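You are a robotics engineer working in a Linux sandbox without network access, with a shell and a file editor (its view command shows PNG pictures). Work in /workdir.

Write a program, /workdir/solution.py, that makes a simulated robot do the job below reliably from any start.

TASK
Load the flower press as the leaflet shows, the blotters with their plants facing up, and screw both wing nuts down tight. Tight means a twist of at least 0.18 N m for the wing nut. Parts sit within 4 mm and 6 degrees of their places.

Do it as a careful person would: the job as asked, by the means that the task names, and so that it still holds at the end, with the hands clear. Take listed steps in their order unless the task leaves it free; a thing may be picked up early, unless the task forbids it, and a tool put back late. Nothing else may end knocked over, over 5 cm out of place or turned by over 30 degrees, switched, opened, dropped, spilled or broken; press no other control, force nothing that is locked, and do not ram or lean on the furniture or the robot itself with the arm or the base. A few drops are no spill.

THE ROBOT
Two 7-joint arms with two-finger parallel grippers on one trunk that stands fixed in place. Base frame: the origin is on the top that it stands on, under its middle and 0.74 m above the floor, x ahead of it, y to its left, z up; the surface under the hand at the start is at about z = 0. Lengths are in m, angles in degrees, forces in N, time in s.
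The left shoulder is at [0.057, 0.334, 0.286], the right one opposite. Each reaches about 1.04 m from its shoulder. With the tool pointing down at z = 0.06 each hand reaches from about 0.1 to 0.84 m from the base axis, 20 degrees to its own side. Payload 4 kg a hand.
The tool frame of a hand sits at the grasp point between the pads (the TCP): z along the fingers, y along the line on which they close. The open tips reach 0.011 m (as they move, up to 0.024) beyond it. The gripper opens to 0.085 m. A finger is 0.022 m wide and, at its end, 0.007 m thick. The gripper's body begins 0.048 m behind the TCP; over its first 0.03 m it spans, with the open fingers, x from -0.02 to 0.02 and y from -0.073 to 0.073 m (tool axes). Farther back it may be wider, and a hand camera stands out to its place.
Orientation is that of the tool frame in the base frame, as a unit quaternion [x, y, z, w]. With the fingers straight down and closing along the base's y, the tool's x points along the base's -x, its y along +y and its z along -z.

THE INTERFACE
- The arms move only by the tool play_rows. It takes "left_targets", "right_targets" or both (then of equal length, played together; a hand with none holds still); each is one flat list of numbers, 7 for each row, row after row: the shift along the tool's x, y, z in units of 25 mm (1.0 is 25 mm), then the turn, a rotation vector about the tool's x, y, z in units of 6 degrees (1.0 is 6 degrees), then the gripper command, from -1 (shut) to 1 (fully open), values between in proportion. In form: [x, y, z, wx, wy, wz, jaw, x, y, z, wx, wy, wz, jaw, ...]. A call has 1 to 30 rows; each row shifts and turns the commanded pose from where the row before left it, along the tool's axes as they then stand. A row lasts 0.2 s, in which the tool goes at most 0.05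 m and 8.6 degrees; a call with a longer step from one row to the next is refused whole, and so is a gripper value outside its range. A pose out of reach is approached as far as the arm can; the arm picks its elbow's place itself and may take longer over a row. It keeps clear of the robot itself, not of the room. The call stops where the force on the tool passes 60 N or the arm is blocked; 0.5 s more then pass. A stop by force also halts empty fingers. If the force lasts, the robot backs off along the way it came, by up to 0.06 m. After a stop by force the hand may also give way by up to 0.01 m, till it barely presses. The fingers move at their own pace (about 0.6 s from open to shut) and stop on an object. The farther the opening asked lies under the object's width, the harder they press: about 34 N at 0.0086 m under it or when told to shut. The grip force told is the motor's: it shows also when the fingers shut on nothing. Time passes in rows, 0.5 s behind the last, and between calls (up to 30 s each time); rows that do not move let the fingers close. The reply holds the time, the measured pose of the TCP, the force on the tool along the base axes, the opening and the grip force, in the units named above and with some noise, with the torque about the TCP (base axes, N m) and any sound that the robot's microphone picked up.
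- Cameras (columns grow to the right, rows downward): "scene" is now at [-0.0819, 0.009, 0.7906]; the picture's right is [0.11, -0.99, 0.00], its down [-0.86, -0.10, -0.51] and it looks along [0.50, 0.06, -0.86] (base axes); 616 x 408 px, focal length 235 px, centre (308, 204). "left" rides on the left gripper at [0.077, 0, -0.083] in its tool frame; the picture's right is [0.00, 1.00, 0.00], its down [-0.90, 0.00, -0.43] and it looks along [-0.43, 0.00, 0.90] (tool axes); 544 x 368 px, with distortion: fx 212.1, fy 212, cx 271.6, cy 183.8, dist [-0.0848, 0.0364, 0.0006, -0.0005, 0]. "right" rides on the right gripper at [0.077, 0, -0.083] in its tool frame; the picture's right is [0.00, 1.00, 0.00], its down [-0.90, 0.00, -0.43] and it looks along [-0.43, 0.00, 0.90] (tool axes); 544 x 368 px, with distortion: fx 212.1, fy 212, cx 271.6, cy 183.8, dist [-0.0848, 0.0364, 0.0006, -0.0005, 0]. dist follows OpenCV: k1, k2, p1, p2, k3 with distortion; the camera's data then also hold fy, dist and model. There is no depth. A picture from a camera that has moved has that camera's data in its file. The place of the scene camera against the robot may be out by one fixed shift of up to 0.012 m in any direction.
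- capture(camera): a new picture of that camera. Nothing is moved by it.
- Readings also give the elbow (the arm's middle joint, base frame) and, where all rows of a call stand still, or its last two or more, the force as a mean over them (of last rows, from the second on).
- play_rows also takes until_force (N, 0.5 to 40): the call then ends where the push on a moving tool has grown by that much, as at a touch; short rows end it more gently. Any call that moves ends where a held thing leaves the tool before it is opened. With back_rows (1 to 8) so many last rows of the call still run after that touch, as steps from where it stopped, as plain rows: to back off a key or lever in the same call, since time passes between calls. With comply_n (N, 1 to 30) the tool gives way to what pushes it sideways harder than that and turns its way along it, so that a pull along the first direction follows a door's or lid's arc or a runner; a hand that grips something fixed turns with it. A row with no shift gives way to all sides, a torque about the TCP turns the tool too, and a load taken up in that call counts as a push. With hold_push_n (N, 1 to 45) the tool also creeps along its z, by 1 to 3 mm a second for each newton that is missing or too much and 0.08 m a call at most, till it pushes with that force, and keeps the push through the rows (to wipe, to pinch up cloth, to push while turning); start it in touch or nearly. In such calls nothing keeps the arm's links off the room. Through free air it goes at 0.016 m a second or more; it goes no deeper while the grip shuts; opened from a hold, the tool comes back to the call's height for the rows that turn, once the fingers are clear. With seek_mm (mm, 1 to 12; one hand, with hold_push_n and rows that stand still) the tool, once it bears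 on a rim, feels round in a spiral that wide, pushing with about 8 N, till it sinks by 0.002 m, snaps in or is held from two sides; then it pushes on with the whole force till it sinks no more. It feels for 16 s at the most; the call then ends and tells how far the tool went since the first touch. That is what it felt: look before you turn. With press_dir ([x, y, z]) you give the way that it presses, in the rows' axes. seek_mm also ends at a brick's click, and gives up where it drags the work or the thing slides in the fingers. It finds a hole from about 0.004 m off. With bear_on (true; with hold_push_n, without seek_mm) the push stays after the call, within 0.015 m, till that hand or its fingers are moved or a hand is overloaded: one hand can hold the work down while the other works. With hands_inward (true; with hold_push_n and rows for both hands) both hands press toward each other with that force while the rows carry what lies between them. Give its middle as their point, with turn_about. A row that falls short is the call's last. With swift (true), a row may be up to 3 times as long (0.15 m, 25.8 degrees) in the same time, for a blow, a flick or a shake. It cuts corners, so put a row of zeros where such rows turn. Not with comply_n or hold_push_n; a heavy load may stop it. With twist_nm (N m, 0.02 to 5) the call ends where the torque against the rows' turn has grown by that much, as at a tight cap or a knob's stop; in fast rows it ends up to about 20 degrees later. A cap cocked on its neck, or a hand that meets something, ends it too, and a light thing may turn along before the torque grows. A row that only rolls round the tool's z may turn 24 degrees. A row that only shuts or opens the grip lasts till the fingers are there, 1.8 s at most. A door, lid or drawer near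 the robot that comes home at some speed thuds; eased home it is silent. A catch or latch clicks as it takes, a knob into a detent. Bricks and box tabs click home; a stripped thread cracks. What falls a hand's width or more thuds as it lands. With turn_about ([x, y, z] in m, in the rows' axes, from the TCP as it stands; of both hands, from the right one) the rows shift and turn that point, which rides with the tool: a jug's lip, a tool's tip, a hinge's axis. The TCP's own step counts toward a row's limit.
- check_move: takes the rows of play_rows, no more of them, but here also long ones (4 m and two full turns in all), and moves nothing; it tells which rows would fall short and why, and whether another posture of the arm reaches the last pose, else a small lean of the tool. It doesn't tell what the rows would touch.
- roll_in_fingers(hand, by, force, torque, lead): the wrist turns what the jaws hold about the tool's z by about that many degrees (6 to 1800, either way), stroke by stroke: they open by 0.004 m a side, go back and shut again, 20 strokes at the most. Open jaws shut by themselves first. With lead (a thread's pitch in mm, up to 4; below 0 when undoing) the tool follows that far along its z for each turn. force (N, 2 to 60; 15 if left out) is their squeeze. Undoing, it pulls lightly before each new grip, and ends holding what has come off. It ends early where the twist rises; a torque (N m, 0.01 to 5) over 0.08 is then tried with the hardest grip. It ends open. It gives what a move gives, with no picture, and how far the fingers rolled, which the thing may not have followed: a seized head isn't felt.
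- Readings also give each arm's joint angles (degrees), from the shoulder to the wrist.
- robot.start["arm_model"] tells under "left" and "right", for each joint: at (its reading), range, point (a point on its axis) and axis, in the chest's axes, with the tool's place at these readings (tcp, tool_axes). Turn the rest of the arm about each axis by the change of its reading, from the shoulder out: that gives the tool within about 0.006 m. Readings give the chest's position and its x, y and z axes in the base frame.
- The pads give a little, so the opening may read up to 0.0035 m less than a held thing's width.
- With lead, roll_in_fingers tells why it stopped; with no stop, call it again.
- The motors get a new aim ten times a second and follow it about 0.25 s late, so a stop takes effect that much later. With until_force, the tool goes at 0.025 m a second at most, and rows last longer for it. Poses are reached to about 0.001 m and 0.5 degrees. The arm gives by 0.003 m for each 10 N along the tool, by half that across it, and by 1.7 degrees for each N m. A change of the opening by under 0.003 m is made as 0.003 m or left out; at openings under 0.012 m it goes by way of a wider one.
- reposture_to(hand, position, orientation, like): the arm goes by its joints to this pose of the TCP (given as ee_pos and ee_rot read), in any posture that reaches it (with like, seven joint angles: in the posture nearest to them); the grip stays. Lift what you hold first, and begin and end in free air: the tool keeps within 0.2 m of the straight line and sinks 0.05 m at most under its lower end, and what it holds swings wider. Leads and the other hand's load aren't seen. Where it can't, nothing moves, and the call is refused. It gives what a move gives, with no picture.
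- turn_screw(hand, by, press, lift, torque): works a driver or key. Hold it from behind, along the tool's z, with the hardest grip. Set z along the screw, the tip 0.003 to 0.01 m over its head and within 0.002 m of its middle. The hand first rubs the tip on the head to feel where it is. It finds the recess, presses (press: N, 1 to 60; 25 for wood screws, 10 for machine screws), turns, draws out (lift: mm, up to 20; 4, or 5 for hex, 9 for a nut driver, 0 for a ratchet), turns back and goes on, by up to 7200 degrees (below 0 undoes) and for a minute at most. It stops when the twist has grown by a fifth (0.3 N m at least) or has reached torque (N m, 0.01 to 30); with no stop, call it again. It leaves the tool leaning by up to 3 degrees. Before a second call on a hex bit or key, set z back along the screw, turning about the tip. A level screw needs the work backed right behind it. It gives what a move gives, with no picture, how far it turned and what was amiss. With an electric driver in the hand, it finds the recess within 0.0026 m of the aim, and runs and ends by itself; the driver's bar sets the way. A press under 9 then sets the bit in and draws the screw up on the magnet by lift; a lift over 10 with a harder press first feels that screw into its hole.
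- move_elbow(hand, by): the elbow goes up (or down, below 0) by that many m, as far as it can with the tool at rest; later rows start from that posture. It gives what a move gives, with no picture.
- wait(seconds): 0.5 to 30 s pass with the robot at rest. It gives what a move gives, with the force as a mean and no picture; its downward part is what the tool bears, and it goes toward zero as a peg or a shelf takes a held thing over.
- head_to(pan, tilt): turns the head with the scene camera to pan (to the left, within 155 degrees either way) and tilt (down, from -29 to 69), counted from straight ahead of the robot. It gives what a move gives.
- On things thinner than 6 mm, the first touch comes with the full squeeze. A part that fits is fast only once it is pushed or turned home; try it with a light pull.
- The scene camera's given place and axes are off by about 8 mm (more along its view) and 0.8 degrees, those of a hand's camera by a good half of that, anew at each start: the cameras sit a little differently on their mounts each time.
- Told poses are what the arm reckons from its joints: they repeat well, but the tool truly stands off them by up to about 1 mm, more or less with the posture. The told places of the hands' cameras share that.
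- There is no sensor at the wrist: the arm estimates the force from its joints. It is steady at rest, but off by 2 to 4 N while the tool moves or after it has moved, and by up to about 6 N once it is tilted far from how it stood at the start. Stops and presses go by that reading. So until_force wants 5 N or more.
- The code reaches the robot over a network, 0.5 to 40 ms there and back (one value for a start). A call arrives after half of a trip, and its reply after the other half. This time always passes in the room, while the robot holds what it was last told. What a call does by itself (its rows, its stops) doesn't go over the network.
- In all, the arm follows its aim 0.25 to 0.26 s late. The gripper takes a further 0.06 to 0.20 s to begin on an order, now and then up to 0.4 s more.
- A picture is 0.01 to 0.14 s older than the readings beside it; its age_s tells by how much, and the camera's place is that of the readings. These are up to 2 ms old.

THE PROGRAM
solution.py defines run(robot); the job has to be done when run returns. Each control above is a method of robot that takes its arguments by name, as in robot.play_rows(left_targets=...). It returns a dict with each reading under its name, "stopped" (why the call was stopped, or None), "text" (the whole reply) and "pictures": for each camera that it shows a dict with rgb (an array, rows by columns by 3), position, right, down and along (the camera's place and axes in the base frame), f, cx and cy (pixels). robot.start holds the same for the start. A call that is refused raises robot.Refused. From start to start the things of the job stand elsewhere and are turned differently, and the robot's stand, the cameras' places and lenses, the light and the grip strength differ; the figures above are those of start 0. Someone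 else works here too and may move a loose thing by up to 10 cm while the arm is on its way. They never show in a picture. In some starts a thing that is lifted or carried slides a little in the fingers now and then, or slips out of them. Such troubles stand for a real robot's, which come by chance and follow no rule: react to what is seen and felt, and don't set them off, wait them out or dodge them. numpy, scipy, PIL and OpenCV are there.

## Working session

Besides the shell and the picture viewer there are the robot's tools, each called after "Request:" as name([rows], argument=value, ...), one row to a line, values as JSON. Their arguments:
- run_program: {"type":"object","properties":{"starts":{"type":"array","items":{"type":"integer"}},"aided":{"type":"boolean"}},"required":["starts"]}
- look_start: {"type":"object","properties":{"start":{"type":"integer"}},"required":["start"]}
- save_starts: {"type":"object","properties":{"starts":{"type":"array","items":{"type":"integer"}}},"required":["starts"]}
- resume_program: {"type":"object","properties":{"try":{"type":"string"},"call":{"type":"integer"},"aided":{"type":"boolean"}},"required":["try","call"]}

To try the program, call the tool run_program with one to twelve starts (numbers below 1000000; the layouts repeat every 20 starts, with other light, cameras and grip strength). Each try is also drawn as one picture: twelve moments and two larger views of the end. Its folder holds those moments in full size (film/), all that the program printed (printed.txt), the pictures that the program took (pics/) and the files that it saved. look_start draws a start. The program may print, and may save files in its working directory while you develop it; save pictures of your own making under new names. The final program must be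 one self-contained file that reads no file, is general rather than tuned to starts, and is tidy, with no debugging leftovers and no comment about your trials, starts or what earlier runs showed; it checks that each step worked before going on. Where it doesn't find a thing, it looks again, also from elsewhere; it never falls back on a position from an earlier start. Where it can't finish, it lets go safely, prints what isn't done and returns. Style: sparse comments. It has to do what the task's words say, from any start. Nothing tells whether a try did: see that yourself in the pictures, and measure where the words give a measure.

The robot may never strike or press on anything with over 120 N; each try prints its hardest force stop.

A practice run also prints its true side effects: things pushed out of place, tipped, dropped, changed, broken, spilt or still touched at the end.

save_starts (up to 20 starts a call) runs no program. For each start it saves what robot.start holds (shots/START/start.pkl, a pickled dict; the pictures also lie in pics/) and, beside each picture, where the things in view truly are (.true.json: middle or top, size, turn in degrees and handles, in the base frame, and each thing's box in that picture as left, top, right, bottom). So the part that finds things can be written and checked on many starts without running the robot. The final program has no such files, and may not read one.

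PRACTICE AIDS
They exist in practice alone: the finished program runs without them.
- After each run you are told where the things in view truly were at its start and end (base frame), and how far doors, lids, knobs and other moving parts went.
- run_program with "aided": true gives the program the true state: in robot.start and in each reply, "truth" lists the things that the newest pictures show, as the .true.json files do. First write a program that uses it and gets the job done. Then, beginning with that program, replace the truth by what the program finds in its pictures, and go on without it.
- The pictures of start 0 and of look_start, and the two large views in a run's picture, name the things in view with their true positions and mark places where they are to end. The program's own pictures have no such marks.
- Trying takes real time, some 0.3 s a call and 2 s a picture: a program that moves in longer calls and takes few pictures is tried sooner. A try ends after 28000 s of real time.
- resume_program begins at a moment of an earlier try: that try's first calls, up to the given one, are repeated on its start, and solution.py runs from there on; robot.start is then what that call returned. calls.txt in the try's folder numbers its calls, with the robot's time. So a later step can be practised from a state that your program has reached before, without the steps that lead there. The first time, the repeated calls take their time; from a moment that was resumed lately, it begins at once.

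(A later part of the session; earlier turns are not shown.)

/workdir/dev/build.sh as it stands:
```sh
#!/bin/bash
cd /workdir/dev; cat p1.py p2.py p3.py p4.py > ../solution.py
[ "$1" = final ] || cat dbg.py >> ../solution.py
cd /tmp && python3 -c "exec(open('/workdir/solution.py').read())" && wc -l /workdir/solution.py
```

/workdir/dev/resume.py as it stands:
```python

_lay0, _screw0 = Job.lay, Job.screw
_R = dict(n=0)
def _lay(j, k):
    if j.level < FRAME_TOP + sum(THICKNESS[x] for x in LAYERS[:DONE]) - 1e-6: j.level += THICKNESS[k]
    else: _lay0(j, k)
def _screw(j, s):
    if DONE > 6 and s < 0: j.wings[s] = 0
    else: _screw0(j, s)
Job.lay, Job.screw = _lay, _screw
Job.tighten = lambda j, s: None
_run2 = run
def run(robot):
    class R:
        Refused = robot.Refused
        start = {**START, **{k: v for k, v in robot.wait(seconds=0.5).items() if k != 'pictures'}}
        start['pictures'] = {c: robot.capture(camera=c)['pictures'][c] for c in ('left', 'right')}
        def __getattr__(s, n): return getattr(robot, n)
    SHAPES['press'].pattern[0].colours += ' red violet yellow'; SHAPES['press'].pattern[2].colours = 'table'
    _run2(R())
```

```bash
cd /workdir/dev && cat p1.py p3.py
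```

```text
"""Load the flower press (card, daisy, card, fern, card, top board) and tighten both wing nuts.

Poses are 4x4 matrices in the base frame, lengths are in m and angles in degrees.
A sheet's frame lies on its upper face, a nut's on its foot, the press's on the table.
"""
from contextlib import suppress
from dataclasses import dataclass, replace
from itertools import chain, product

import cv2
import numpy as np
from scipy.spatial import ConvexHull
from scipy.spatial.transform import Rotation

LAYERS = ('card', 'daisy blotter', 'card', 'fern blotter', 'card', 'top board')
THICKNESS = {'card': 0.004, 'daisy blotter': 0.003, 'fern blotter': 0.003, 'top board': 0.012}
SHEET_HALF = (0.085, 0.027)
HOLE_RADIUS = 0.0043
FRAME_HALF = (0.11, 0.05)
REST_TOP = 0.014
FRAME_TOP = 0.017
STACK_TOP = FRAME_TOP + sum(THICKNESS[kind] for kind in LAYERS)
BOLT_X = 0.070
BOLT_TOP = 0.059
THREAD_START = 0.053  # of the foot of a nut that has just been set on
LEAFLET = (0.21, 0.0965, 0.265)  # half width, half depth and height of the folded card
HUB_WIDTH = 0.012
WING_SPAN = 0.033
ROUND_WINGS = 0.044  # an opening at which the fingers can turn round a nut
PITCH = 0.001
OPEN = 0.085
WRIST = 0.3095  # from the wrist's centre to the TCP
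WORK_RADIUS = 0.4  # round the press; farther out a place is first looked at from high up
NECK_RADIUS = 0.072  # within it the robot's neck overhangs the table


class Setback(Exception):
    """A step did not work; it may be tried again."""


# ---------------------------------------------------------------- geometry

def shift(x=0.0, y=0.0, z=0.0):
    pose = np.eye(4)
    pose[:3, 3] = x, y, z
    return pose


def turn(x=0.0, y=0.0, z=0.0):
    pose = np.eye(4)
    pose[:3, :3] = cv2.Rodrigues(np.radians([x, y, z]))[0]
    return pose


def nudge(six):
    """A small motion: three shifts in mm and a rotation vector."""
    return shift(*np.asarray(six[:3]) / 1000) @ turn(*six[3:6])


def rotation_of(pose):
    return Rotation.from_matrix(pose[:3, :3]).as_rotvec(degrees=True)


def inverse(pose):
    return np.linalg.inv(pose)


def place(pose):
    return pose[:3, 3].copy()


def apply(pose, points):
    return np.asarray(points, float) @ pose[:3, :3].T + pose[:3, 3]


def bearing(vector):
    return np.degrees(np.arctan2(vector[1], vector[0]))


def tilt_of(pose):
    return np.degrees(np.arccos(np.clip(pose[2, 2], -1, 1)))


def wrap(angle, period=360):
    return (angle + period / 2) % period - period / 2


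def apart(a, b):
    return np.hypot(*(a[:2, 3] - b[:2, 3]))


def ramp(values, zero, one):
    return np.clip((values - zero) / (one - zero), 0, 1)


def pointing_down(position, yaw, lean=0.0):
    """A tool pose with the camera's side towards yaw; a positive lean raises the camera."""
    return shift(*position) @ turn(z=yaw) @ turn(x=180) @ turn(y=lean)


def swing_and_yaw(tool):
    """Split a tool's orientation into its swing off the vertical and its yaw."""
    axis = np.cross([0, 0, -1], tool[:3, 2])
    sine = np.linalg.norm(axis)
    swing = axis / max(sine, 1e-9) * np.degrees(np.arctan2(sine, -tool[2, 2]))
    return swing, bearing((turn(*-swing) @ tool)[:, 0])


def tip_reach(gap):
    """How far the fingertips stand beyond the TCP; they swing on 57 mm links."""
    return np.sqrt(0.0571 ** 2 - (gap / 2 - 0.0059) ** 2) - 0.0328


def fingertips(gap):
    return np.array([(x, side * (gap / 2 + y), tip_reach(gap))
                     for x in (-0.011, 0, 0.011) for side in (-1, 1) for y in (0.001, 0.007)])


def finger_backs(gap):
    """Where the fingers thicken, just behind their tips."""
    return np.array([(x, side * (gap / 2 + 0.013), tip_reach(gap) - 0.008)
                     for x in np.linspace(-0.011, 0.011, 5) for side in (-1, 1)])


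def hand_outline(gap):
    """Points on the outside of the gripper, its camera and the wrist."""
    tip, knuckle = tip_reach(gap), 0.062 + 0.13 * gap
    corners = [(0.011, gap / 2 + 0.007, tip), (0.014, gap / 2 + 0.022, tip - 0.04),
               (0.02, knuckle, -0.048), (0.02, knuckle, -0.08)]
    corners += [(x, y, z) for z in (-0.1, -0.15, -0.2, -0.25, -0.31)
                for x, y in ((0.045, 0.019), (0.019, 0.045))]
    points = [(a * x, b * y, z) for x, y, z in corners for a in (-1, 1) for b in (-1, 1)]
    points += [(x, b * y, z) for b in (-1, 1) for x, y, z in
               ((0.06, 0.025, -0.08), (0.098, 0.025, -0.07), (0.11, 0.025, -0.1), (0.09, 0.05, -0.16))]
    return np.array(points)


HAND_BODY = np.array([(x, part * y, z) for x, y, z in hand_outline(OPEN) if z < -0.04 for part in (0, 1)])


# ---------------------------------------------------------------- arms

class Room:
    """The things that hands and loads keep away from."""

    def __init__(self):
        self.posts = [(0.0, 0.0, 0.055, 0.17), (-0.07, 0.0, 0.06, 0.8)]  # x, y, radius, height
        self.faces = ConvexHull(STAND).equations
        self.leaflet = self.press = None

    def headroom(self, points):
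        """How far these points stay above the press and the low things on the table."""
        points, over_press = np.reshape(points, (-1, 3)), False
        if self.press is not None:
            over_press = (np.abs(apply(inverse(self.press), points)[:, :2]) < np.add(SHEET_HALF, 0.01)).all(axis=1)
        return (points[:, 2] - np.where(over_press, BOLT_TOP, 0.02)).min()

    def is_behind_leaflet(self, pose):
        return self.leaflet is not None and (inverse(self.leaflet) @ pose)[1, 3] > LEAFLET[1]

    def clearance(self, points):
        x, y, z = np.reshape(points, (-1, 3)).T
        gaps = [np.maximum(np.hypot(x - px, y - py) - radius, z - height).min()
                for px, py, radius, height in self.posts]
        if self.leaflet is not None:
            local = apply(inverse(self.leaflet), np.reshape(points, (-1, 3)))
            gaps.append((local @ self.faces[:, :3].T + self.faces[:, 3]).max(axis=1).min())
        return min(gaps)


class Arm:
    TRAVEL_HEIGHT = 0.11
    PARK_HEIGHT = 0.33

    def __init__(self, robot, side, room):
        self.robot, self.side, self.room = robot, side, room
        self.outward = 1 if side == 'left' else -1
        self.state = robot.start
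        joints = np.array(robot.start['arm_model'][side]['point']) + robot.start['chest position']
        self.shoulder = np.array([*joints[0][:2], joints[1][2]])
        room.posts.append((*self.shoulder[:2], 0.05, 0.4))
        self.middle = np.eye(4)  # between the fingers, from the told TCP
        self.aim = self.pose
        self.opening = OPEN
        self.load = np.empty((0, 3))
        self.from_camera = place(inverse(camera_pose(robot.start['pictures'][side])) @ self.pose)
        self.mount = np.eye(4)
        self.press = None  # as this arm reckons it
        self.table_colour = None
        self.parked = False

    def read(self, name):
        return self.state[f'{self.side}_{name}']

    @property
    def pose(self):
        pose = shift(*self.read('ee_pos'))
        pose[:3, :3] = Rotation.from_quat(self.read('ee_rot')).as_matrix()
        return pose @ self.middle

    @property
    def gap(self):
        return self.read('finger_gap')

    def is_over(self, tool):
        return apart(self.aim, tool) < 0.03 and np.linalg.norm(rotation_of(inverse(self.aim) @ tool)) < 12

    def reach_margin(self, tool):
        stretch = np.linalg.norm(apply(tool, (0, 0, -WRIST)) - self.shoulder)
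        return min(stretch - 0.238, 0.728 - stretch)

    def azimuth(self, tool):
        return bearing(apply(tool, (0, 0, -WRIST)) - self.shoulder)

    def roll(self, tool):
        """The tool's yaw counted from the middle of the wrist's range."""
        return wrap(swing_and_yaw(tool)[1] - self.azimuth(tool))

    def clearance(self, tools, gap):
        outline = np.vstack([hand_outline(gap), self.load])
        return self.room.clearance([apply(tool, outline) for tool in tools])

    def strain(self, tools, gap):
        """How awkward these poses are for this arm; infinite where it cannot take them."""
        margin = min(map(self.reach_margin, tools))
        roll = max(abs(self.roll(tool)) for tool in tools)
        if margin < 0 or roll > 160:
            return np.inf
        clearance = min(self.clearance(tools, gap), self.room.headroom([apply(tool, HAND_BODY) for tool in tools]))
        if clearance < 0.002:
            return np.inf
        return 2 * ramp(margin, 0.025, 0) + 4 * ramp(clearance, 0.02, 0) + (roll / 120) ** 4

    def rows(self, poses):
        rows, last = [], self.aim
        for pose in poses:
            step = self.middle @ inverse(last) @ pose @ inverse(self.middle)
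            rows += [*place(step) / 0.025, *rotation_of(step) / 6, self.opening / OPEN * 2 - 1]
            last = pose
        return {f'{self.side}_targets': [float(value) for value in rows]}

    def play(self, poses, **limits):
        """Follow the poses, one a row. False where the arm stopped or fell short."""
        self.parked = False
        for first in range(0, len(poses), 30):
            part = poses[first:first + 30]
            self.state = self.robot.play_rows(**self.rows(part), **limits)
            self.aim = part[-1]
            miss = inverse(self.aim) @ self.pose
            short = np.linalg.norm(place(miss)) > 0.003 or np.linalg.norm(rotation_of(miss)) > 1.5
            if self.state['stopped'] or (short and 'out of reach' in self.state['text']):
                self.aim = self.pose
                return False
        return True

    def line(self, goal, step=0.025, degrees=7.0, **limits):
        start, way = self.aim, place(goal) - place(self.aim)
        rotation = rotation_of(inverse(start) @ goal)
        count = int(max(np.linalg.norm(way) / step, np.linalg.norm(rotation) / degrees)) + 1
        return self.play([shift(*way * part) @ start @ turn(*rotation * part)
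                          for part in np.arange(1, count + 1) / count], **limits)

    def rise(self, height, step=0.02):
        return self.line(shift(z=height) @ self.aim, step)

    def rest(self):
        self.state = self.robot.wait(seconds=0.5)

    def settle(self, goal, within=0.0005):
        """Come down to a pose in free air; rise and come again to trim away what the joints' friction leaves."""
        trim = np.eye(4)
        for _ in range(4):
            above = shift(z=0.008) @ goal
            if not self.line(above @ trim, 0.015):
                raise Setback('the arm does not get to its place')
            self.aim = above
            self.line(goal, 0.005)
            self.rest()
            miss = inverse(self.pose) @ goal
            offset, rotation = place(miss), rotation_of(miss)
            if np.linalg.norm(offset * (1, 1, 0.5)) < within and np.abs(rotation * (0.5, 0.5, 1)).max() < 0.3:
                break
            trim = shift(*0.8 * offset) @ turn(*0.6 * rotation)

    def grip(self, opening):
        self.opening = opening
        self.play([self.aim] * 5)

    def sweep(self, start, goal, bulge):
        """Poses on an arc round the shoulder, with the wrist turning through its own range."""
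        ends = []
        for tool in (start, goal):
            out = place(tool) - self.shoulder
            swing, _ = swing_and_yaw(tool)
            ends.append(np.r_[np.hypot(*out[:2]), bearing(out), tool[2, 3],
                              self.azimuth(tool) + self.roll(tool), swing])
        wound = -self.outward * self.read('joint angles')[6]
        ends[0][3] += 360 * round((wound - self.roll(start)) / 360)
        change = ends[1] - ends[0]
        arc = np.radians(change[1]) * (max(ends[0][0], ends[1][0]) + abs(bulge))
        length = np.linalg.norm([abs(change[0]) + 3 * abs(bulge), arc, change[2]])
        count = int(max(length / 0.03, np.linalg.norm(change[3:]) / 7)) + 1
        poses = []
        for part in np.arange(1, count + 1) / count:
            radius, azimuth, z, yaw, *swing = ends[0] + part * change
            out = apply(turn(z=azimuth), (radius + bulge * np.sin(np.pi * part), 0, 0))
            poses.append(shift(*(self.shoulder + out)[:2], z) @ turn(*swing) @ pointing_down((0, 0, 0), yaw))
        return poses

    def route(self, goal):
        def column(tool, height):
            count = int(np.ceil(max(height - tool[2, 3], 0) / 0.025))
            return [shift(z=dz) @ tool for dz in np.linspace(0, height - tool[2, 3], count + 1)]

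        floor = self.TRAVEL_HEIGHT if self.room.leaflet is not None else self.PARK_HEIGHT
        best, best_room = None, -np.inf
        enough = min(0.025, self.clearance([self.aim, goal], self.gap) - 0.002)
        for height, bulge in product((floor, 0.2, self.PARK_HEIGHT), (0, -0.06, 0.06, -0.14)):
            up, down = column(self.aim, max(height, floor)), column(goal, max(height, floor))
            poses = up[1:] + self.sweep(up[-1], down[-1], bulge) + down[-2::-1]
            room = min(self.clearance(poses, self.gap), enough)
            room += min(min(map(self.reach_margin, poses)) + 0.002, 0)
            if room > best_room:
                best, best_room = poses, room
            if room >= enough:
                break
        return best

    def can_reach(self, *goals):
        poses = self.route(goals[0])
        poses = poses[::-(len(poses) // 24 + 1)][::-1] + list(goals[1:])
        return 'fall short' not in self.robot.check_move(**self.rows(poses))['text']

    def raise_elbow(self):
        """The arm's small errors repeat when it always works in the same posture."""
        self.state = self.robot.move_elbow(hand=self.side, by=0.3)

    def travel(self, goal):
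        if self.parked:
            self.play(self.route(self.high_over(goal)))
        if not self.play(self.route(goal)):
            if self.state['stopped']:
                raise Setback(self.state['stopped'])
            self.raise_elbow()
            if not self.play(self.route(goal)):
                raise Setback('the arm does not get there')
        self.raise_elbow()
        if np.linalg.norm(place(self.pose) - place(goal)) > 0.002:
            self.aim = self.pose
            self.line(goal)

    def overlook(self, azimuth, radius):
        """A pose above everything on the table."""
        out = self.shoulder + apply(turn(z=azimuth), (radius, 0, 0))
        return pointing_down((*out[:2], self.PARK_HEIGHT), azimuth)

    def high_over(self, tool):
        out = place(tool) - self.shoulder
        radius, roll = np.clip(np.hypot(*out[:2]), 0.2, 0.6), np.clip(self.roll(tool), -150, 150)
        return self.overlook(bearing(out), radius) @ turn(z=-roll)

    def park(self):
        if self.parked:
            return
        home = self.overlook(85 * self.outward, 0.36)
        self.travel(self.high_over(self.aim))
        self.travel(home)
        if self.read('joint angles')[0] > 0:
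            self.unwind(shift(z=0.1) @ home)
        self.parked = True

    def unwind(self, pose):
        """Bring a shoulder that works backwards round to the plain posture."""
        self.line(pose)
        with suppress(self.robot.Refused):
            self.state = self.robot.reposture_to(
                hand=self.side, position=place(pose).tolist(), like=[-85, 10, 0, 85, 0, 85, 0],
                orientation=Rotation.from_matrix(pose[:3, :3]).as_quat().tolist())
            self.aim = self.pose

    def lower(self, goal):
        """Come down gently. False where something is in the way."""
        return self.line(goal, 0.005, until_force=12) and self.pose[2, 3] - goal[2, 3] < 0.002

    def draw_out(self):
        """Draw the load from under the robot's neck, if part of it lies there. Gives the shift."""
        start, load = place(self.aim), apply(self.aim, self.load)
        out = apply(turn(z=bearing(load.mean(axis=0))), (0.01, 0, 0))
        count = next(count for count in range(30) if np.hypot(*(load + count * out).T[:2]).min() > NECK_RADIUS)
        if count:
            self.rise(0.004)
            self.line(shift(*count * out) @ self.aim, 0.005, until_force=12)
        return shift(*(place(self.aim) - start)[:2])

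    def look(self):
        self.rest()
        picture = self.robot.capture(camera=self.side)['pictures'][self.side]
        # The camera's told place strays from the tool's, so it is reckoned from the tool.
        position = self.read('ee_pos') - camera_pose(picture)[:3, :3] @ self.from_camera
        view = View({**picture, 'position': position}, self.mount, self.table_colour, self.pose)
        self.table_colour = view.table_colour
        return view
```

```bash
cd /workdir/dev && sed -n 1,330p p4.py
```

```text
# ---------------------------------------------------------------- holds

@dataclass
class Hold:
    tool: np.ndarray  # in the thing's frame
    width: float
    wide: float  # the opening with which the fingers go round the thing
    tight: float  # the opening asked for to grip it
    spare: float  # by which the fingers may stay short and still grip
    cost: float

    def holds_at(self, gap):
        return max((self.width + self.tight) / 2, self.width - 0.0035) < gap < self.width + 0.002


class Pinch(Hold):
    """A hold in which the thing may turn any way."""

    def holds_at(self, gap):
        return gap > 0.002


LEANS = (0, 10, -10, 20, -20, 30, -30, 40, -40)


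def by_tips(point, yaw, lean, width):
    """A tool pose with the lowest corner of the fingertips at the height of this point."""
    rise = 0.011 * abs(np.sin(np.radians(lean)))
    return shift(z=rise) @ pointing_down(point, yaw, lean) @ shift(z=-tip_reach(width))


def sheet_holds(kind, pose, floor):
    """Holds by the long edges: between the rails of a rest, or beyond them where the middle is crowded."""
    width, depth = 2 * SHEET_HALF[1], min(THICKNESS[kind] + 0.0045, 0.011)
    squeeze = 0.0045 if kind == 'top board' else 0.003
    for along, yaw, lean in product((0, 12, -12, 24, -24, 40, -40, 72, -72), (0, 180), LEANS):
        tool = by_tips((along / 1000, 0, -depth), yaw, lean, width)
        lowest = min(apply(pose @ tool, fingertips(gap))[:, 2].min() for gap in (width, width + 0.006))
        lift = max(floor + 0.0003 - lowest, 0)
        firm = lift == 0 and tilt_of(pose) < 3
        yield Hold(shift(z=lift) @ tool, width, width + 0.006, width - squeeze, max(0.005 - lift, 0.002),
                   abs(lean) / 15 + min((along / 30) ** 2, 4) * (1 if firm else 4))


def nut_holds():
    """Holds by the hub, or else across the wings."""
    for yaw, lean in product((0, 180, 90, 270), LEANS):
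        back = apply(turn(z=yaw), (0.008 * lean / 40, 0, 0))
        if yaw % 180 == 0:
            tool = by_tips(back + (0, 0, 0.003), yaw, lean, HUB_WIDTH)
            yield Hold(tool, HUB_WIDTH, 0.024, 0.0, 0.0025, abs(lean) / 15)
        else:
            tool = by_tips(back + (0, 0, 0.006), yaw, lean, WING_SPAN)
            yield Hold(tool, WING_SPAN, WING_SPAN + 0.008, WING_SPAN - 0.007, 0.004, abs(lean) / 15 + 3)


def by_corners(point, yaw, lean, width):
    """A tool pose with the lower corners of the fingertips on either side of this point."""
    ahead = np.sign(lean) * (0.011 * np.cos(np.radians(lean)) - 0.003 * (1 - abs(lean) / 45))
    return by_tips(apply(turn(z=yaw), (ahead, 0, 0)) + point, yaw, lean, width)


def fallen_nut_holds():
    """Holds across the wings."""
    wings = apply(ON_ITS_SIDE, (0, 0, 0.0138))[1]
    for side, lean in product((-1, 1), (-20, 0, 20, 30, 45, 55)):
        tool = inverse(ON_ITS_SIDE) @ by_corners((0, wings, 0.0002), side * 90, side * lean, WING_SPAN)
        yield Hold(tool, WING_SPAN, WING_SPAN + 0.008, WING_SPAN - 0.006, 0.002, abs(lean) / 30)


def nut_pinches(pose):
    """Holds from all sides, for a nut that has to be moved before it can be gripped properly."""
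    middle = (*apply(pose, (0, 0, 0.008))[:2], pose[2, 3] - has_fallen(pose) * ON_ITS_SIDE[2, 3] + 0.0005)
    for yaw, lean in product(range(0, 360, 20), LEANS):
        tool = inverse(pose) @ by_corners(middle, yaw, lean, HUB_WIDTH)
        yield Pinch(tool, WING_SPAN, ROUND_WINGS, 0.0, 0.003, abs(lean) / 15)


def holds(kind, pose, floor):
    if kind in THICKNESS:
        return sheet_holds(kind, pose, floor)
    return fallen_nut_holds() if has_fallen(pose) else nut_holds()


def has_fallen(pose):
    return tilt_of(pose) > 90


def corners(kind):
    if kind in THICKNESS:
        return np.vstack([box(x, SHEET_HALF[1], -THICKNESS[kind], 0) for x in (0, 0.04, SHEET_HALF[0])])
    return box(WING_SPAN / 2, 0.009, 0, 0.018)


def feel_round(step):
    """Offsets to try one after the other: none, then on a ring."""
    return [shift()] + [shift(*apply(turn(z=angle), (step, 0, 0))) for angle in (0, 180, 60, 240, 120, 300)]


# ---------------------------------------------------------------- the job

@dataclass
class Carry:
    """A thing in a hand: where it sits in the tool's frame, where it was taken and where it is to go."""
    arm: Arm
    kind: str
    hold: Hold
    seat: np.ndarray
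    source: np.ndarray
    target: np.ndarray


class Job:
    def __init__(self, robot):
        self.robot, self.room = robot, Room()
        self.arms = [Arm(robot, side, self.room) for side in ('left', 'right')]
        self.views = []
        self.head_mount = np.eye(4)
        self.level = FRAME_TOP
        self.carry = None
        self.wings = {}  # the bearing of each nut that is on its bolt
        self.astray = None  # where a thing was left that is not in its place
        self.spoiled = []  # carries that failed in this step
        self.setbacks = 0

    def use(self, arm):
        for other in self.arms:
            if other is not arm:
                other.park()

    def overviews(self):
        """New pictures of the table, first from the head and then from the hands."""
        self.use(None)
        for pan in (0, 30):
            self.robot.head_to(pan=pan, tilt=60)
            self.views.append(View(self.robot.capture(camera='scene')['pictures']['scene'], self.head_mount))
            yield self.views[-1]
        middle = shift(0.4) if self.room.press is None else self.room.press
        for arm in sorted(self.arms, key=lambda arm: apart(shift(*arm.shoulder), middle)):
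            for swing, radius in ((0, 0.4), (35, 0.45), (-35, 0.45), (0, 0.58), (-65, 0.35)):
                pose = arm.overlook(min(bearing(place(middle) - arm.shoulder) + swing, 100), radius)
                if arm.strain([pose], OPEN) < 1:
                    self.use(arm)
                    arm.travel(pose)
                    self.views.append(arm.look())
                    yield self.views[-1]

    def find_press(self):
        for view in self.overviews():
            for press in view.scan(SHAPES['press'], shift(0.3), 0.8, 0.65)[:1]:
                self.room.press, self.room.leaflet = press, leaflet_behind(view, press)
                if self.room.leaflet is not None or self.setbacks:
                    for arm in self.arms:
                        self.calibrate(arm)
                if self.workers():
                    if view.tool is None:
                        error = shift(*place(self.room.press) - place(press))
                        view.mount = self.head_mount = inverse(view.told) @ error @ view.told
                    return
        raise Setback('the press and its leaflet are not to be seen')

    def calibrate(self, arm):
        """Find the press and the true mount of the hand's camera together, from four sides."""
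        middle, poses = place(self.room.press), []
        for roll, aside, height in ((-120, 0.05, 0.13), (-40, -0.05, 0.16), (40, 0.05, 0.16), (120, -0.05, 0.13)):
            above = pointing_down((*middle[:2], height), bearing(middle - arm.shoulder) + roll)
            poses += [pose for pose in (above @ shift(y=y) for y in (aside, -aside, 0))
                      if arm.strain([pose], OPEN) < 2.5][:1]
        if len(poses) < 3:
            return
        self.use(arm)
        views, arm.opening = [], 0
        for pose in poses:
            if arm.can_reach(pose):
                arm.travel(pose)
                views.append(arm.look())
        if len(views) < 3:
            return
        guess, = views[0].scan(SHAPES['press'], self.room.press, 0.09)[:1] or [self.room.press]
        press, agreement = fit(views, SHAPES['press'], guess, LEVEL, (20, 10, 5, 3, 2), (8, 8, 8, 0.7, 0.7, 0.7))
        if agreement > 0.7:
            arm.mount, arm.press = views[0].mount, press
            aside = shift(y=np.median([view.finger_middle() for view in views]))
            arm.middle, arm.aim = arm.middle @ aside, arm.aim @ aside
            if self.room.leaflet is not None:
                leaflet = shift(*place(press) - middle) @ self.room.leaflet
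                self.room.leaflet = fit(views, SHAPES['leaflet'], leaflet, (3, 5, 0, 0, 0, 1), (8, 4))[0]
            self.room.press = press

    def workers(self):
        return [arm for arm in self.arms if arm.press is not None]

    def clearings(self, pose, view):
        """The roomiest spots of bare table near a place."""
        def room(spot):
            reach = max(arm.reach_margin(pointing_down(place(spot), 0)) for arm in self.workers())
            return min(self.room.clearance(apply(spot, (0, 0, 0.07))) - 0.06, reach, 0.1) - 0.1 * apart(spot, pose)

        here = shift(*place(pose)[:2], 0.001)
        spots = [here @ shift(*offset) for offset in square_grid(0.15, 0.025).reshape(-1, 3)]
        if view is not None:
            spots = [spot for spot in spots if view.share('table', apply(spot, square_grid(0.03, 0.005))) > 0.93]
        return sorted(spots, key=room)[-5:] or [here]

    def landings(self, pose, view):
        """Poses over bare table for a fallen nut: nearly upright, or else lying where it can be stood up."""
        grounds = [spot @ turn(z=yaw) for spot in self.clearings(pose, view) for yaw in range(0, 360, 30)]
        *_, flattest = fallen_nut_holds()
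        lying = [ground @ ON_ITS_SIDE for ground in grounds
                 if any(arm.strain([ground @ ON_ITS_SIDE @ flattest.tool], OPEN) < 4 for arm in self.workers())]
        return [ground @ shift(z=0.005) @ turn(x=32) for ground in grounds] + lying

    def choose(self, kind, pose, targets, view):
        """The way to take a thing to one of its targets in the press, or else a nut to a better place."""
        if has_fallen(pose):
            targets = inverse(self.room.press) @ self.landings(pose, view)
        floor = self.level if apart(pose, self.room.press) < 0.02 else 0
        carry = self.easiest(kind, pose, holds(kind, pose, floor), targets, view)
        if carry is None and kind == 'wing nut':
            attitude = ON_ITS_SIDE if has_fallen(pose) else np.eye(4)
            targets = [inverse(self.room.press) @ spot @ turn(z=yaw) @ attitude
                       for spot in self.clearings(pose, view) for yaw in range(0, 360, 45)]
            carry = self.easiest(kind, pose, nut_pinches(pose), targets, view)
        if carry is None:
            raise Setback(f'the {kind} is out of reach')
        return carry

    def easiest(self, kind, pose, candidates, targets, view):
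        options = []
        for hold in candidates:
            grasp = pose @ hold.tool
            cost = hold.cost + 3 * sum(apart(grasp, other.source) < 0.008 for other in self.spoiled)
            if view is not None:
                cost += 6 * view.clutter(apply(grasp, fingertips(hold.wide)))
                cost += 14 * view.clutter(apply(grasp, finger_backs(hold.wide)))
            for arm in self.workers():
                taking = cost + 0.5 * arm.parked - 0.5 * arm.is_over(grasp)
                taking += 0.6 * sum(other.arm is arm for other in self.spoiled)
                taking += arm.strain([grasp, shift(z=0.09) @ grasp], hold.wide)
                for target in targets if taking < np.inf else ():
                    giving = arm.press @ target @ hold.tool
                    total = taking + 8 * has_fallen(target) + arm.strain([giving, shift(z=0.07) @ giving], hold.wide)
                    options.append((total, Carry(arm, kind, hold, inverse(hold.tool), grasp, arm.press @ target)))
        for total, carry in sorted(options, key=lambda option: option[0])[:60]:
            ends = carry.source, carry.target @ carry.hold.tool
            if total < np.inf:
                self.use(carry.arm)
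                if all(carry.arm.can_reach(shift(z=0.07) @ end, end) for end in ends):
                    return carry
        return None

    def take(self, kind, pose, targets):
        """Lift the thing that lies about here, following it if it is moved. False if it is not there."""
        view, agreement = None, 0
        for count in range(10):
            carry = self.choose(kind, pose, targets, view)
            arm, above = carry.arm, shift(z=0.09 if kind in THICKNESS else 0.045) @ carry.source
            if agreement > 0.75 - 0.03 * count and (arm.is_over(carry.source) or count > 3):
                if not self.grasp(carry, pose):
                    self.spoiled.append(carry)
                    arm.rise(0.03)
                elif has_fallen(pose) or isinstance(carry.hold, Pinch):
                    self.set_down()
                    pose = shift(*place(carry.target))
                    above = pointing_down(place(pose) + (0, 0, 0.08), swing_and_yaw(arm.aim)[1])
                else:
                    return True
            arm.opening, found = OPEN, None
            if count or apart(pose, self.room.press) < WORK_RADIUS:
                arm.travel(above)
                view = arm.look()
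                found, agreement = locate(view, kind, pose)
            if found is None:
                arm.travel(arm.high_over(above))
                found, _ = locate(arm.look(), kind, pose)
                if count or found is None:
                    self.spoiled.append(carry)
            if found is None:
                break
            pose = found
        return False

    def grasp(self, carry, pose):
        """Close the fingers on the thing and lift it, provided that it still lies in this pose."""
        arm, kind, hold = carry.arm, carry.kind, carry.hold
        if not arm.is_over(carry.source):
            arm.travel(shift(z=0.06) @ carry.source)
        arm.opening = hold.wide
        arm.settle(shift(z=0.025) @ carry.source)
        now, agreement = fit([arm.look()], SHAPES[kind], pose, LEVEL, (3, 3, 2))
        if agreement < 0.5 or apart(now, pose) > 0.002:
            return False
        if not arm.lower(carry.source):
            if np.linalg.norm(place(arm.pose) - place(carry.source)) > hold.spare:
                return False
            arm.line(shift(z=0.0005) @ arm.pose)
        arm.grip(hold.tight)
        if not hold.holds_at(arm.gap) or arm.read('gripper_force') < 3.5:
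            arm.grip(min(max(hold.wide, arm.gap + 0.006), OPEN))
            return False
        carry.seat = inverse(arm.pose) @ pose
        carry.seat[1, 3] = 0
        self.carry, arm.load = carry, apply(carry.seat, corners(kind))
        carry.source = arm.draw_out() @ carry.source
        arm.rise(0.03, 0.006)
        self.check_hold()
        return True

    def set_down(self):
        carry, arm = self.carry, self.carry.arm
        tool = carry.target @ inverse(carry.seat)
        tool = shift(z=max(0.001 - apply(tool, fingertips(WING_SPAN))[:, 2].min(), 0)) @ tool
        arm.travel(shift(z=0.03) @ tool)
        arm.lower(tool)
        self.let_go()

    def disregard_fixtures(self, view):
        """Blank the leaflet's drawings and the nuts that are on their bolts."""
        if self.room.leaflet is not None:
            view.blank(apply(self.room.leaflet, STAND))
        for side in self.wings:
            view.blank(apply(self.room.press, disc(0.025, [0.04, 0.07], side * BOLT_X)))

    def sightings(self, kind):
        """Places where a thing of this kind may lie, beginning where the last one went astray."""
        if self.astray is not None:
            yield self.astray
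        for view in chain(self.views[::-1], self.overviews()):
            self.disregard_fixtures(view)
            for spot in view.scan(SHAPES[kind], self.room.press, 0.55):
```

```bash
cd /workdir/dev && sed -n 330,610p p4.py
```

```text
            for spot in view.scan(SHAPES[kind], self.room.press, 0.55):
                if kind in THICKNESS:
                    pose = spot @ shift(z=REST_TOP + THICKNESS[kind])
                else:
                    pose = spot @ turn(z=bearing(place(self.room.press) - place(spot)))
                for seen in self.views:
                    seen.blank(apply(pose, corners(kind) + np.sign(corners(kind)) * (0.015, 0.015, 0)))
                yield pose

    def fetch(self, kind, targets):
        for pose in self.sightings(kind):
            try:
                if not self.room.is_behind_leaflet(pose) and self.take(kind, pose, targets):
                    self.astray = None
                    return self.carry
            except Setback:
                self.back_off()
        raise Setback(f'no {kind} is to be seen within reach')

    def let_go(self):
        arm = self.carry.arm
        arm.grip(self.carry.hold.wide + 0.005)
        self.carry, arm.load = None, np.empty((0, 3))
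        arm.rise(0.06, 0.012)

    def back_off(self):
        """Put back whatever is held and free the hands."""
        if self.carry is not None:
            arm = self.carry.arm
            arm.rest()
            with suppress(Setback):
                self.check_hold()
                arm.travel(shift(z=0.05) @ self.carry.source)
                arm.lower(shift(z=0.001) @ self.carry.source)
                self.spoiled.append(self.carry)
            last, height = arm.pose @ self.carry.seat, STACK_TOP * (self.carry.kind in THICKNESS)
            self.astray = shift(*place(last)[:2], height) @ turn(z=bearing(last[:, 0]))
            self.let_go()
        for arm in self.arms:
            if arm.pose[2, 3] < arm.TRAVEL_HEIGHT:
                arm.grip(min(max(arm.opening, arm.gap + 0.008), OPEN))
                arm.rise(0.06)
            arm.opening = OPEN

    def check_hold(self):
        if not self.carry.hold.holds_at(self.carry.arm.gap):
            raise Setback(f'the {self.carry.kind} slipped out of the fingers')

    def reseat(self):
        """Look how the sheet now sits in the fingers."""
        carry = self.carry
        view, shape = carry.arm.look(), SHAPES[carry.kind]
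        self.check_hold()
        before = view.tool @ carry.seat
        fits = [fit([view], shape, before, GRIPPED, (3, 2))]
        if fits[0][1] < 0.8:
            for along, pitch, reaches in product(range(-15, 16, 3), (-6, -2, 2, 6), ((3, 2), (12, 6, 3, 2))):
                fits.append(fit([view], shape, before @ turn(y=pitch) @ shift(along / 1000), GRIPPED, reaches))
        pose, agreement = best_of(fits)
        carry.seat = inverse(view.tool) @ pose
        if agreement < 0.55 or (np.abs(rotation_of(carry.hold.tool @ carry.seat)) > (4, 14, 2.5)).any():
            raise Setback(f'the {carry.kind} sits badly in the fingers')

    def sits_still(self):
        view = self.carry.arm.look()
        self.check_hold()
        return shows(view, self.carry.kind, view.tool @ self.carry.seat, GRIPPED, 0.0015, 0.0045)

    def thread_sheet(self):
        """Bring the held sheet down over both bolts until the fingertips are just clear of the stack."""
        carry, arm = self.carry, self.carry.arm

        def at(underside):
            lift = underside + THICKNESS[carry.kind] - carry.target[2, 3]
            return shift(z=lift) @ carry.target @ offset @ inverse(carry.seat)

        for count, offset in enumerate([shift(), *feel_round(0.0015)]):
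            arm.rise(max(0.11 - (arm.aim @ carry.seat)[2, 3], 0.02), 0.015)
            self.reseat()
            arm.travel(at(BOLT_TOP + 0.015))
            if not (count or self.sits_still()):
                continue
            arm.settle(at(BOLT_TOP + 0.004))
            self.check_hold()
            if arm.lower(at(BOLT_TOP - 0.009)) and self.sits_still():
                tips = apply(arm.aim, fingertips(carry.hold.width))[:, 2].min()
                arm.lower(shift(z=self.level + 0.001 - min(tips, BOLT_TOP - 0.009)) @ arm.aim)
                return
            arm.rise(0.02, 0.005)
        raise Setback(f'the {carry.kind} does not go onto the bolts')

    def looks_at_press(self):
        """Views of the press from above, from up to two sides, each with the press as that arm reckons it."""
        options = []
        for arm, flip in product(self.workers(), (0, 180)):
            pose = pointing_down((*place(arm.press)[:2], 0.13), bearing(arm.press[:, 0]) + flip)
            way = np.linalg.norm(rotation_of(inverse(arm.aim) @ pose)) / 60
            options.append((arm.strain([pose], OPEN) + 5 * arm.parked + way, arm, pose))
        options.sort(key=lambda option: option[0])
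        for _, arm, pose in options[:2 if options[1][0] < np.inf else 1]:
            self.use(arm)
            arm.opening = OPEN
            arm.travel(pose)
            yield arm.look(), arm.press

    def on_top(self, kind):
        height = self.level + THICKNESS[kind]
        return any(shows_threaded(view, kind, press, height) for view, press in self.looks_at_press())

    def flatten(self, kind):
        """A sheet that slipped may lean against the press: draw it downhill under the fingertips."""
        view, press = next(self.looks_at_press())
        pose, agreement = best_of(locate(view, kind, press @ shift(x, side * 0.035, 0.03) @ turn(x=-side * 50))
                                  for x, side in product((-0.05, 0, 0.05), (-1, 1)))
        if agreement < 0.8 or tilt_of(pose) < 30:
            return
        downhill = turn(z=bearing(pose[:, 2]))
        away, options = shift(*apply(downhill, (0.05, 0, 0))), []
        for arm, yaw, lean in product(self.workers(), (0, 180), LEANS):
            touch = by_tips(place(pose) + apply(downhill, (0.015, 0, 0)), bearing(pose[:, 2]) + yaw, lean, 0)
            options.append((arm.strain([touch, shift(z=-0.01) @ away @ touch], 0) + abs(lean) / 10, arm, touch))
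        cost, arm, touch = min(options, key=lambda option: option[0])
        if cost < np.inf:
            self.use(arm)
            arm.opening = 0
            arm.travel(shift(z=0.03) @ touch)
            arm.lower(shift(z=-0.015) @ touch)
            arm.line(away @ arm.aim, 0.0018, hold_push_n=8)
            arm.aim = arm.pose
            arm.rise(0.06)
            self.astray = away @ shift(*place(pose)) @ turn(z=bearing(pose[:, 0]))

    def lay(self, kind):
        if not (self.setbacks and self.on_top(kind)):
            if self.setbacks:
                self.flatten(kind)
            self.fetch(kind, [shift(z=self.level + THICKNESS[kind]) @ turn(z=flip) for flip in (0, 180)])
            self.thread_sheet()
            self.let_go()
            if not self.on_top(kind):
                self.astray = self.room.press @ shift(z=STACK_TOP)
                raise Setback(f'the {kind} does not lie in its place')
        self.level += THICKNESS[kind]

    def start_nut(self, side):
        """Set a nut onto a bolt; where it catches, it sinks until the threads meet."""
        targets = [shift(side * BOLT_X, 0, THREAD_START) @ turn(z=yaw) for yaw in range(0, 360, 30)]
        carry = self.fetch('wing nut', targets)
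        arm = carry.arm
        arm.travel(shift(z=0.045) @ carry.target @ inverse(carry.seat))
        # A nut that misses at first may have slid in the fingers, so it is gripped anew before feeling round.
        for offset in feel_round(0.0015) if self.setbacks else [shift()]:
            home = carry.target @ offset @ inverse(carry.seat)
            arm.settle(shift(z=BOLT_TOP - THREAD_START + 0.004) @ home, 0.0003)
            self.check_hold()
            arm.line(shift(z=-0.0005) @ home, 0.002)  # on a miss the arm's give keeps the push light
            if self.has_caught():
                self.wings[side] = bearing(carry.target[:, 0])
                self.let_go()
                return
            arm.rise(0.006, 0.006)
        raise Setback('the wing nut does not go onto the bolt')

    def has_caught(self):
        """Whether the held nut has sunk, or else has slid in the fingers and shows the bolt in its bore."""
        arm = self.carry.arm
        arm.rest()
        nut = arm.pose @ self.carry.seat
        return nut[2, 3] < (BOLT_TOP + THREAD_START) / 2 or shows_bolt_tip(arm.look(), nut)

    def nut_height(self, arm, side):
        """Look how high the nut's foot stands on its bolt."""
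        view = arm.look()
        due = shift(*apply(arm.press, (side * BOLT_X, 0, (self.level + THREAD_START) / 2))) @ turn(z=self.wings[side])
        pose, agreement = fit([view], SHAPES['wing nut'], due, THREADED, (3, 3, 2))
        if agreement < 0.6 and view.share('brass yellow', apply(due, disc(HUB_WIDTH / 2, [0.002, 0.01]))) < 0.3:
            del self.wings[side]
            raise Setback('the wing nut is not on its bolt')
        return pose[2, 3]

    def tighten(self, side):
        """Turn a nut in half turns until its wings twist back and pry at the softly closed fingers."""
        def at(arm, roll):
            spot = apply(arm.press, (side * BOLT_X, 0, foot + 0.0035 + tip_reach(HUB_WIDTH)))
            return pointing_down(spot, bearing(spot - arm.shoulder) + roll)

        def swing(first, last, **limits):
            rolls = np.linspace(first, last, int(abs(last - first) / 7.6) + 2)[1:]
            arm.play([at(arm, roll) for roll in rolls], **limits)
            arm.rest()
            return arm.roll(arm.aim)

        def tight():
            return arm.gap > HUB_WIDTH + 0.0035 or (pried() and arm.read('gripper_force') > 19)

        def pried():
            return arm.gap > HUB_WIDTH + 0.0007

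        foot, done = THREAD_START, False
        arm = min(self.workers(), key=lambda arm: 0.5 * arm.parked
                  + arm.strain([at(arm, roll) for roll in (-90, 0, 90)], ROUND_WINGS))
        roll = wrap(self.wings[side] - bearing(at(arm, 20)[:, 0]), 180) + 20
        self.use(arm)
        arm.opening = ROUND_WINGS
        arm.travel(shift(z=0.05) @ at(arm, roll))
        foot = np.clip(self.nut_height(arm, side) + 0.003, self.level, THREAD_START)
        arm.settle(shift(z=0.025) @ at(arm, roll))
        if not arm.lower(at(arm, roll)):
            raise Setback('something is in the way of the fingers at the wing nut')
        for _ in range(40):
            arm.grip(HUB_WIDTH - 0.003)
            roll = swing(roll, -70, twist_nm=0.6)
            for _ in range(8):
                if pried() and not tight():
                    roll = swing(roll, roll - 7, twist_nm=0.6)
            self.wings[side], done = bearing(arm.pose[:, 0]) + 28, tight()
            if done:
                break
            if roll < -60:
                arm.grip(ROUND_WINGS)
                foot = max(foot - PITCH / 2, self.level)
                roll = swing(roll, roll + 195)
        twist = abs(arm.read('moment')[2])
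        arm.grip(ROUND_WINGS)
        arm.rise(0.05)
        if self.nut_height(arm, side) > self.level + 0.003 or not done:
            raise Setback('the wing nut is not down tight')
        print(f'A wing nut is down, with a twist of about {twist:.2f} N m.')

    def spot_nut_on_press(self):
        """A nut that slipped may have landed on a bolt or on the top board."""
        for view, press in self.looks_at_press():
            self.disregard_fixtures(view)
            spots = view.scan(NUT_ON_BOARD, press, SHEET_HALF[0] - 0.003, 0.35)
            for side in {-1, 1} - set(self.wings):
                due = press @ shift(side * BOLT_X, 0, THREAD_START)
                pose, agreement = best_of(fit([view], SHAPES['wing nut'], due @ turn(z=yaw), THREADED, (6, 4, 2))
                                          for yaw in range(0, 180, 30))
                if agreement > (0.45 if spots and apart(spots[0], due) < 0.007 else 0.65):
                    self.wings[side] = bearing(pose[:, 0])
                    return
            if spots and abs((inverse(press) @ spots[0])[1, 3]) < SHEET_HALF[1]:
                self.astray = shift(z=STACK_TOP) @ spots[0]
                return

    def screw(self, side):
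        if self.setbacks and side not in self.wings:
            self.spot_nut_on_press()
        if side not in self.wings:
            self.start_nut(side)
        self.tighten(side)

    def attempt(self, step, *what):
        self.spoiled, self.astray = [], None
        for self.setbacks in range(6):
            try:
                return step(*what)
            except (Setback, self.robot.Refused) as setback:
                print(f'Setback: {setback}')
                self.back_off()
        raise Setback('giving up')


def run(robot):
    job = Job(robot)
    steps = [('find the press', job.find_press)]
    steps += [(f'lay the {kind} (layer {number})', job.lay, kind) for number, kind in enumerate(LAYERS, 1)]
    steps += [(f'screw down the {name} wing nut', job.screw, side) for name, side in (('first', -1), ('second', 1))]
    try:
        while steps:
            job.attempt(*steps[0][1:])
            steps.pop(0)
    except (Setback, robot.Refused):
        print('Not done: ' + '; '.join(name for name, *_ in steps))
    else:
        print('The press is loaded and both wing nuts are tight.')
    with suppress(Setback, robot.Refused):
        job.use(None)
```

```bash
cd /workdir/dev && cat mkres.sh L cal3010.py | cut -c1-220; ls -d ../*/ | tail -5; ls ../tries 2>/dev/null | tail -8; ./L 057_start3010 'push|lower|locate.*TRUE|SETBACK|grasp ' | cut -c1-260 | head -40
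```

```text
#!/bin/bash
# mkres.sh layout steps_done
cd /workdir/dev; ./build.sh && cat resume.py >> ../solution.py && python3 -c "
import pickle,json,numpy as np
S=pickle.load(open('/workdir/shots/$1/start.pkl','rb')); print('false = False; START =',json.dumps({k:S[k] for k in('arm_model','chest position')},default=lambda a:np.asarray(a).tolist()))" >> ../solution.py; echo "DONE 
#!/bin/bash
# L run pattern [width]
grep -hE "$2" /workdir/runs/$1/log.txt | sed -E 's/ j \[[^]]*\]//; s/corrugated |press top //; s/ +/ /g' | cut -c1-${3:-190}
# [21, 27, 33, 39] 0.8853730370584502 [278.44 460.83   0.     0.     0.   -89.83]
# [434, 438, 443, 447] 0.515046086602047 [275.34 459.27   0.     0.     0.   -89.9 ]
CAL = {'left': ([[0.002941738828053568, 0.9999956730769727, 0.0, 0.27843578278424813], [-0.9999956730769727, 0.002941738828053568, 0.0, 0.46083117482285213], [0.0, 0.0, 1.0, 0.0], [0.0, 0.0, 0.0, 1.0]], [[0.9999792090641
LEAF = (0.532,0.408,-92)

def _fp(j):
    for a in j.arms[:1]: a.press, a.mount = map(np.array, CAL[a.side]); j.room.press = a.press
    j.room.leaflet = shift(*LEAF[:2]) @ turn(z=LEAF[2])
Job.find_press = _fp
_l1 = Job.lay
def _l2(j, k):
    j.setbacks = max(j.setbacks, 1)
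    _l1(j, k)
Job.lay = _l2; Job.screw = lambda j, s: None
../dev/
../pics/
../runs/
../shots/
../start0/
 396.2 locate top board (239.3 481.0 33.0 yaw -89.9 tilt 49.5) q 0.99 TRUE board [0.243, 0.482, 0.03] yaw -90.0 tilt 50 z [0.005, 0.054]
 396.2 locate top board (239.3 480.9 33.4 yaw -89.9 tilt 49.7) q 0.99 TRUE board [0.243, 0.482, 0.03] yaw -90.0 tilt 50 z [0.005, 0.054]
 425.1 lower False (230.5 480.8 52.1 yaw -0.3 lean 20.0) miss [-4.5 0.24 -6.65 0.31 -0.04 0.03] F [-2.8, -0.7, -0.2]
 431.2 push True (171.6 480.8 26.4 yaw -0.2 lean 19.7) [1.8, -2.1, 3.7] t: 431.2 left_ee_pos: [0.1716, 0.4808, 0.0264] left_ee_rot: [0.985, -0.002, -0.171, -0.002] left_wrist_force: [1.8, -2
 432.6 choose left for (189.3 481.2 33.0 yaw -89.9 tilt 0.0) grasp (189.2 496.8 43.9 yaw 90.1 lean 10.0) roll 30 give roll 48 cost 0.8 Hold
 455.6 choose left for (263.5 485.6 26.0 yaw 84.0 tilt 0.0) grasp (263.5 485.6 35.3 yaw 84.0 lean 0.0) roll 47 give roll 59 cost 0.0 Hold
 470.9 locate top board (239.6 482.1 31.0 yaw 90.5 tilt 49.4) q 0.98 TRUE board [0.244, 0.482, 0.03] yaw -90.0 tilt 51 z [0.005, 0.055]
 470.9 SETBACK in choose the top board is out of reach
 470.9 SETBACK in take the top board is out of reach
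 476.1 choose left for (263.5 495.6 26.0 yaw 90.0 tilt 0.0) grasp (263.5 495.6 35.3 yaw 90.0 lean 0.0) roll 51 give roll 59 cost 0.0 Hold
 488.7 locate top board (239.8 481.2 31.8 yaw 90.3 tilt 49.3) q 0.98 TRUE board [0.244, 0.482, 0.03] yaw -90.0 tilt 51 z [0.005, 0.055]
 488.7 SETBACK in choose the top board is out of reach
 488.7 SETBACK in take the top board is out of reach
 575.4 SETBACK in lay no top board is to be seen within reach
 601.0 locate top board (237.2 483.9 31.8 yaw -90.1 tilt 49.9) q 0.94 TRUE board [0.244, 0.482, 0.03] yaw -90.0 tilt 51 z [0.005, 0.055]
 601.0 locate top board (237.3 483.6 32.3 yaw -90.1 tilt 50.0) q 0.98 TRUE board [0.244, 0.482, 0.03] yaw -90.0 tilt 51 z [0.005, 0.055]
 631.8 lower False (229.1 482.9 50.4 yaw 0.9 lean 20.0) miss [-3.66 0.59 -5.94 -0.1 -0.04 -0.08] F [-2.9, -1.6, 1.0]
 637.9 push True (172.6 482.4 26.4 yaw 1.0 lean 19.5) [3.6, -0.7, 6.7] t: 637.9 left_ee_pos: [0.1726, 0.4824, 0.0264] left_ee_rot: [0.986, 0.009, -0.169, 0.002] left_wrist_force: [3.6, -0.7,
 639.2 choose left for (187.3 482.9 32.3 yaw -90.1 tilt 0.0) grasp (187.4 510.4 43.1 yaw 89.9 lean 10.0) roll 28 give roll 46 cost 1.3 Hold
 677.6 choose left for (263.5 485.6 26.0 yaw 84.0 tilt 0.0) grasp (263.5 485.6 35.3 yaw 84.0 lean 0.0) roll 47 give roll 59 cost 0.0 Hold
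 693.0 locate top board (239.4 481.4 30.5 yaw 90.6 tilt 49.5) q 0.96 TRUE board [0.244, 0.482, 0.03] yaw -90.0 tilt 51 z [0.005, 0.055]
 693.0 SETBACK in choose the top board is out of reach
 693.0 SETBACK in take the top board is out of reach
 698.3 choose left for (263.5 495.6 26.0 yaw 90.0 tilt 0.0) grasp (263.5 495.6 35.3 yaw 90.0 lean 0.0) roll 51 give roll 59 cost 0.0 Hold
 711.8 locate top board (239.8 481.7 33.6 yaw 90.3 tilt 50.2) q 0.96 TRUE board [0.244, 0.482, 0.03] yaw -90.0 tilt 51 z [0.005, 0.055]
 711.8 SETBACK in choose the top board is out of reach
 711.8 SETBACK in take the top board is out of reach
 798.0 SETBACK in lay no top board is to be seen within reach
 798.0 SETBACK in attempt giving up
```

```bash
cd /workdir/dev && sed -n 290,386p p2.py
```

```text
            found += [(view, 0, view.edges(moved, shape.marks, reach)) for view in views]
        miss = misses(values)
        slope = np.array([misses(values + step) - miss for step in np.eye(len(free)) / 1000]) * 1000
        change, prior = np.zeros(len(free)), np.eye(len(free)) * reach / 2
        for _ in range(8):
            weighted = slope / (1 + ((miss + change @ slope) * 5 / reach) ** 2)
            change = -np.linalg.solve(weighted @ slope.T + prior, weighted @ miss + prior @ values)
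        values += change
    weights = np.concatenate([np.full(len(points), 1 / max(count, 14)) for _, _, (points, _, _, count) in found])
    return unpack(values), weights @ (np.abs(misses(values)) < 0.4 * reaches[-1]) / len(found)


def best_of(fits):
    return max(fits, key=lambda result: result[1], default=(None, 0))


def shows(view, kind, due, slack, aside, above):
    """Whether the view shows a sheet with its holes this near to where they are due."""
    pose, agreement = fit([view], SHAPES[kind], due, slack, (3, 2))
    holes = [(-BOLT_X, 0, 0), (BOLT_X, 0, 0)]
    drift = (apply(pose, holes) - apply(due, holes)) / (aside, aside, above)
    return agreement > 0.45 and np.linalg.norm(drift, axis=1).max() < 1


def shows_bolt_tip(view, spot):
    return view.share('grey cream', square_grid(0.002, 0.0005) + (*place(spot)[:2], BOLT_TOP)) > 0.2


def shows_threaded(view, kind, press, height):
    """Whether a sheet at this height covers the stack to its corners, with both bolts standing out of it."""
    due = press @ shift(z=height)
    tips = all(shows_bolt_tip(view, press @ shift(x)) for x in (-BOLT_X, BOLT_X))
    card = [view.share('card', apply(due @ shift(x, y), square_grid(0.006, 0.002)))
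            for x in (-BOLT_X, BOLT_X) for y in (-0.016, 0.016)]
    covers = view.matches(kind, due) and np.ptp(card) < 0.55
    return covers and tips and shows(view, kind, due, STACKED, 0.004, 0.008)


def leaflet_behind(view, press):
    for spot in view.scan(SHAPES['leaflet'], press, 0.4, 0.7):
        if (apply(inverse(spot), [place(press), (0, 0, 0)])[:, 1] < (-0.14, -0.3)).all():
            return fit([view], SHAPES['leaflet'], spot, LEVEL, (12, 8, 4))[0]
    return None


def sheet_fits(view, kind, spot):
    shape, eye = SHAPES[kind], place(view.told)
    for height in np.add((0, REST_TOP, 0.028, 0.045), THICKNESS[kind]):
        towards = (eye - place(spot)) * (height - shape.height) / (eye[2] - shape.height)
        guess = shift(*towards[:2], height) @ spot
        yield fit([view], shape, guess, FREE)
        yield fit([view], shape, fit([view], shape, guess, LEVEL, (6, 3))[0], FREE, (3, 2))


def askew_fits(view, kind, near):
    """Fits by edges alone, for a sheet that leans on something or lies on its own colour."""
    plain = replace(SHAPES[kind], colours=None)
    for six in product((-16, 0, 16), (-10, 0, 10), [0], (-30, 0, 30), (-14, 0, 14), (-8, 0, 8)):
        yield fit([view], plain, near @ nudge(six), FREE, (8, 4, 3, 2))


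def nut_fits(view, kind, spot):
    upright, ground = SHAPES[kind], shift(*place(spot)[:2], STACK_TOP if spot[2, 3] > STACK_TOP / 2 else 0)
    fits = [fit([view], shape, ground @ turn(z=yaw), LEVEL, (6, 4, 2))
            for shape in (upright, replace(upright, colours=None)) for yaw in range(0, 180, 36)]
    if best_of(fits)[1] < 0.85:
        fallen = replace(upright, parts=[apply(ON_ITS_SIDE, part) for part in upright.parts])
        for yaw in range(0, 360, 30):
            pose, agreement = fit([view], fallen, ground @ turn(z=yaw), LEVEL, (6, 4, 2))
            fits.append((pose @ ON_ITS_SIDE, agreement))
    return fits


def locate(view, kind, near):
    """The pose of the thing of this kind that lies nearest to a place, and how well its outline agrees."""
    def likely(result):
        pose, agreement = result
        if kind not in THICKNESS:
            return agreement > 0.6
        lowest = apply(pose, shape.parts[0])[:, 2].min()
        return agreement > 0.5 and -0.005 < lowest < BOLT_TOP + 0.005 and view.matches(kind, pose)

    shape = SHAPES[kind]
    usual, thorough = (sheet_fits, askew_fits) if kind in THICKNESS else (nut_fits, nut_fits)
    pose, agreement = None, 0
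    for spot in sorted(view.scan(shape, near, 0.15), key=lambda spot: apart(spot, near)):
        pose, agreement = best_of(filter(likely, usual(view, kind, spot)))
        if agreement:
            break
    close = agreement and apart(pose, near) < 0.06
    if agreement < 0.8 or not close:
        other = best_of(filter(likely, thorough(view, kind, pose if close else near)))
        if other[1] > (agreement if close else 0.7):
            return other
    return pose, agreement
```

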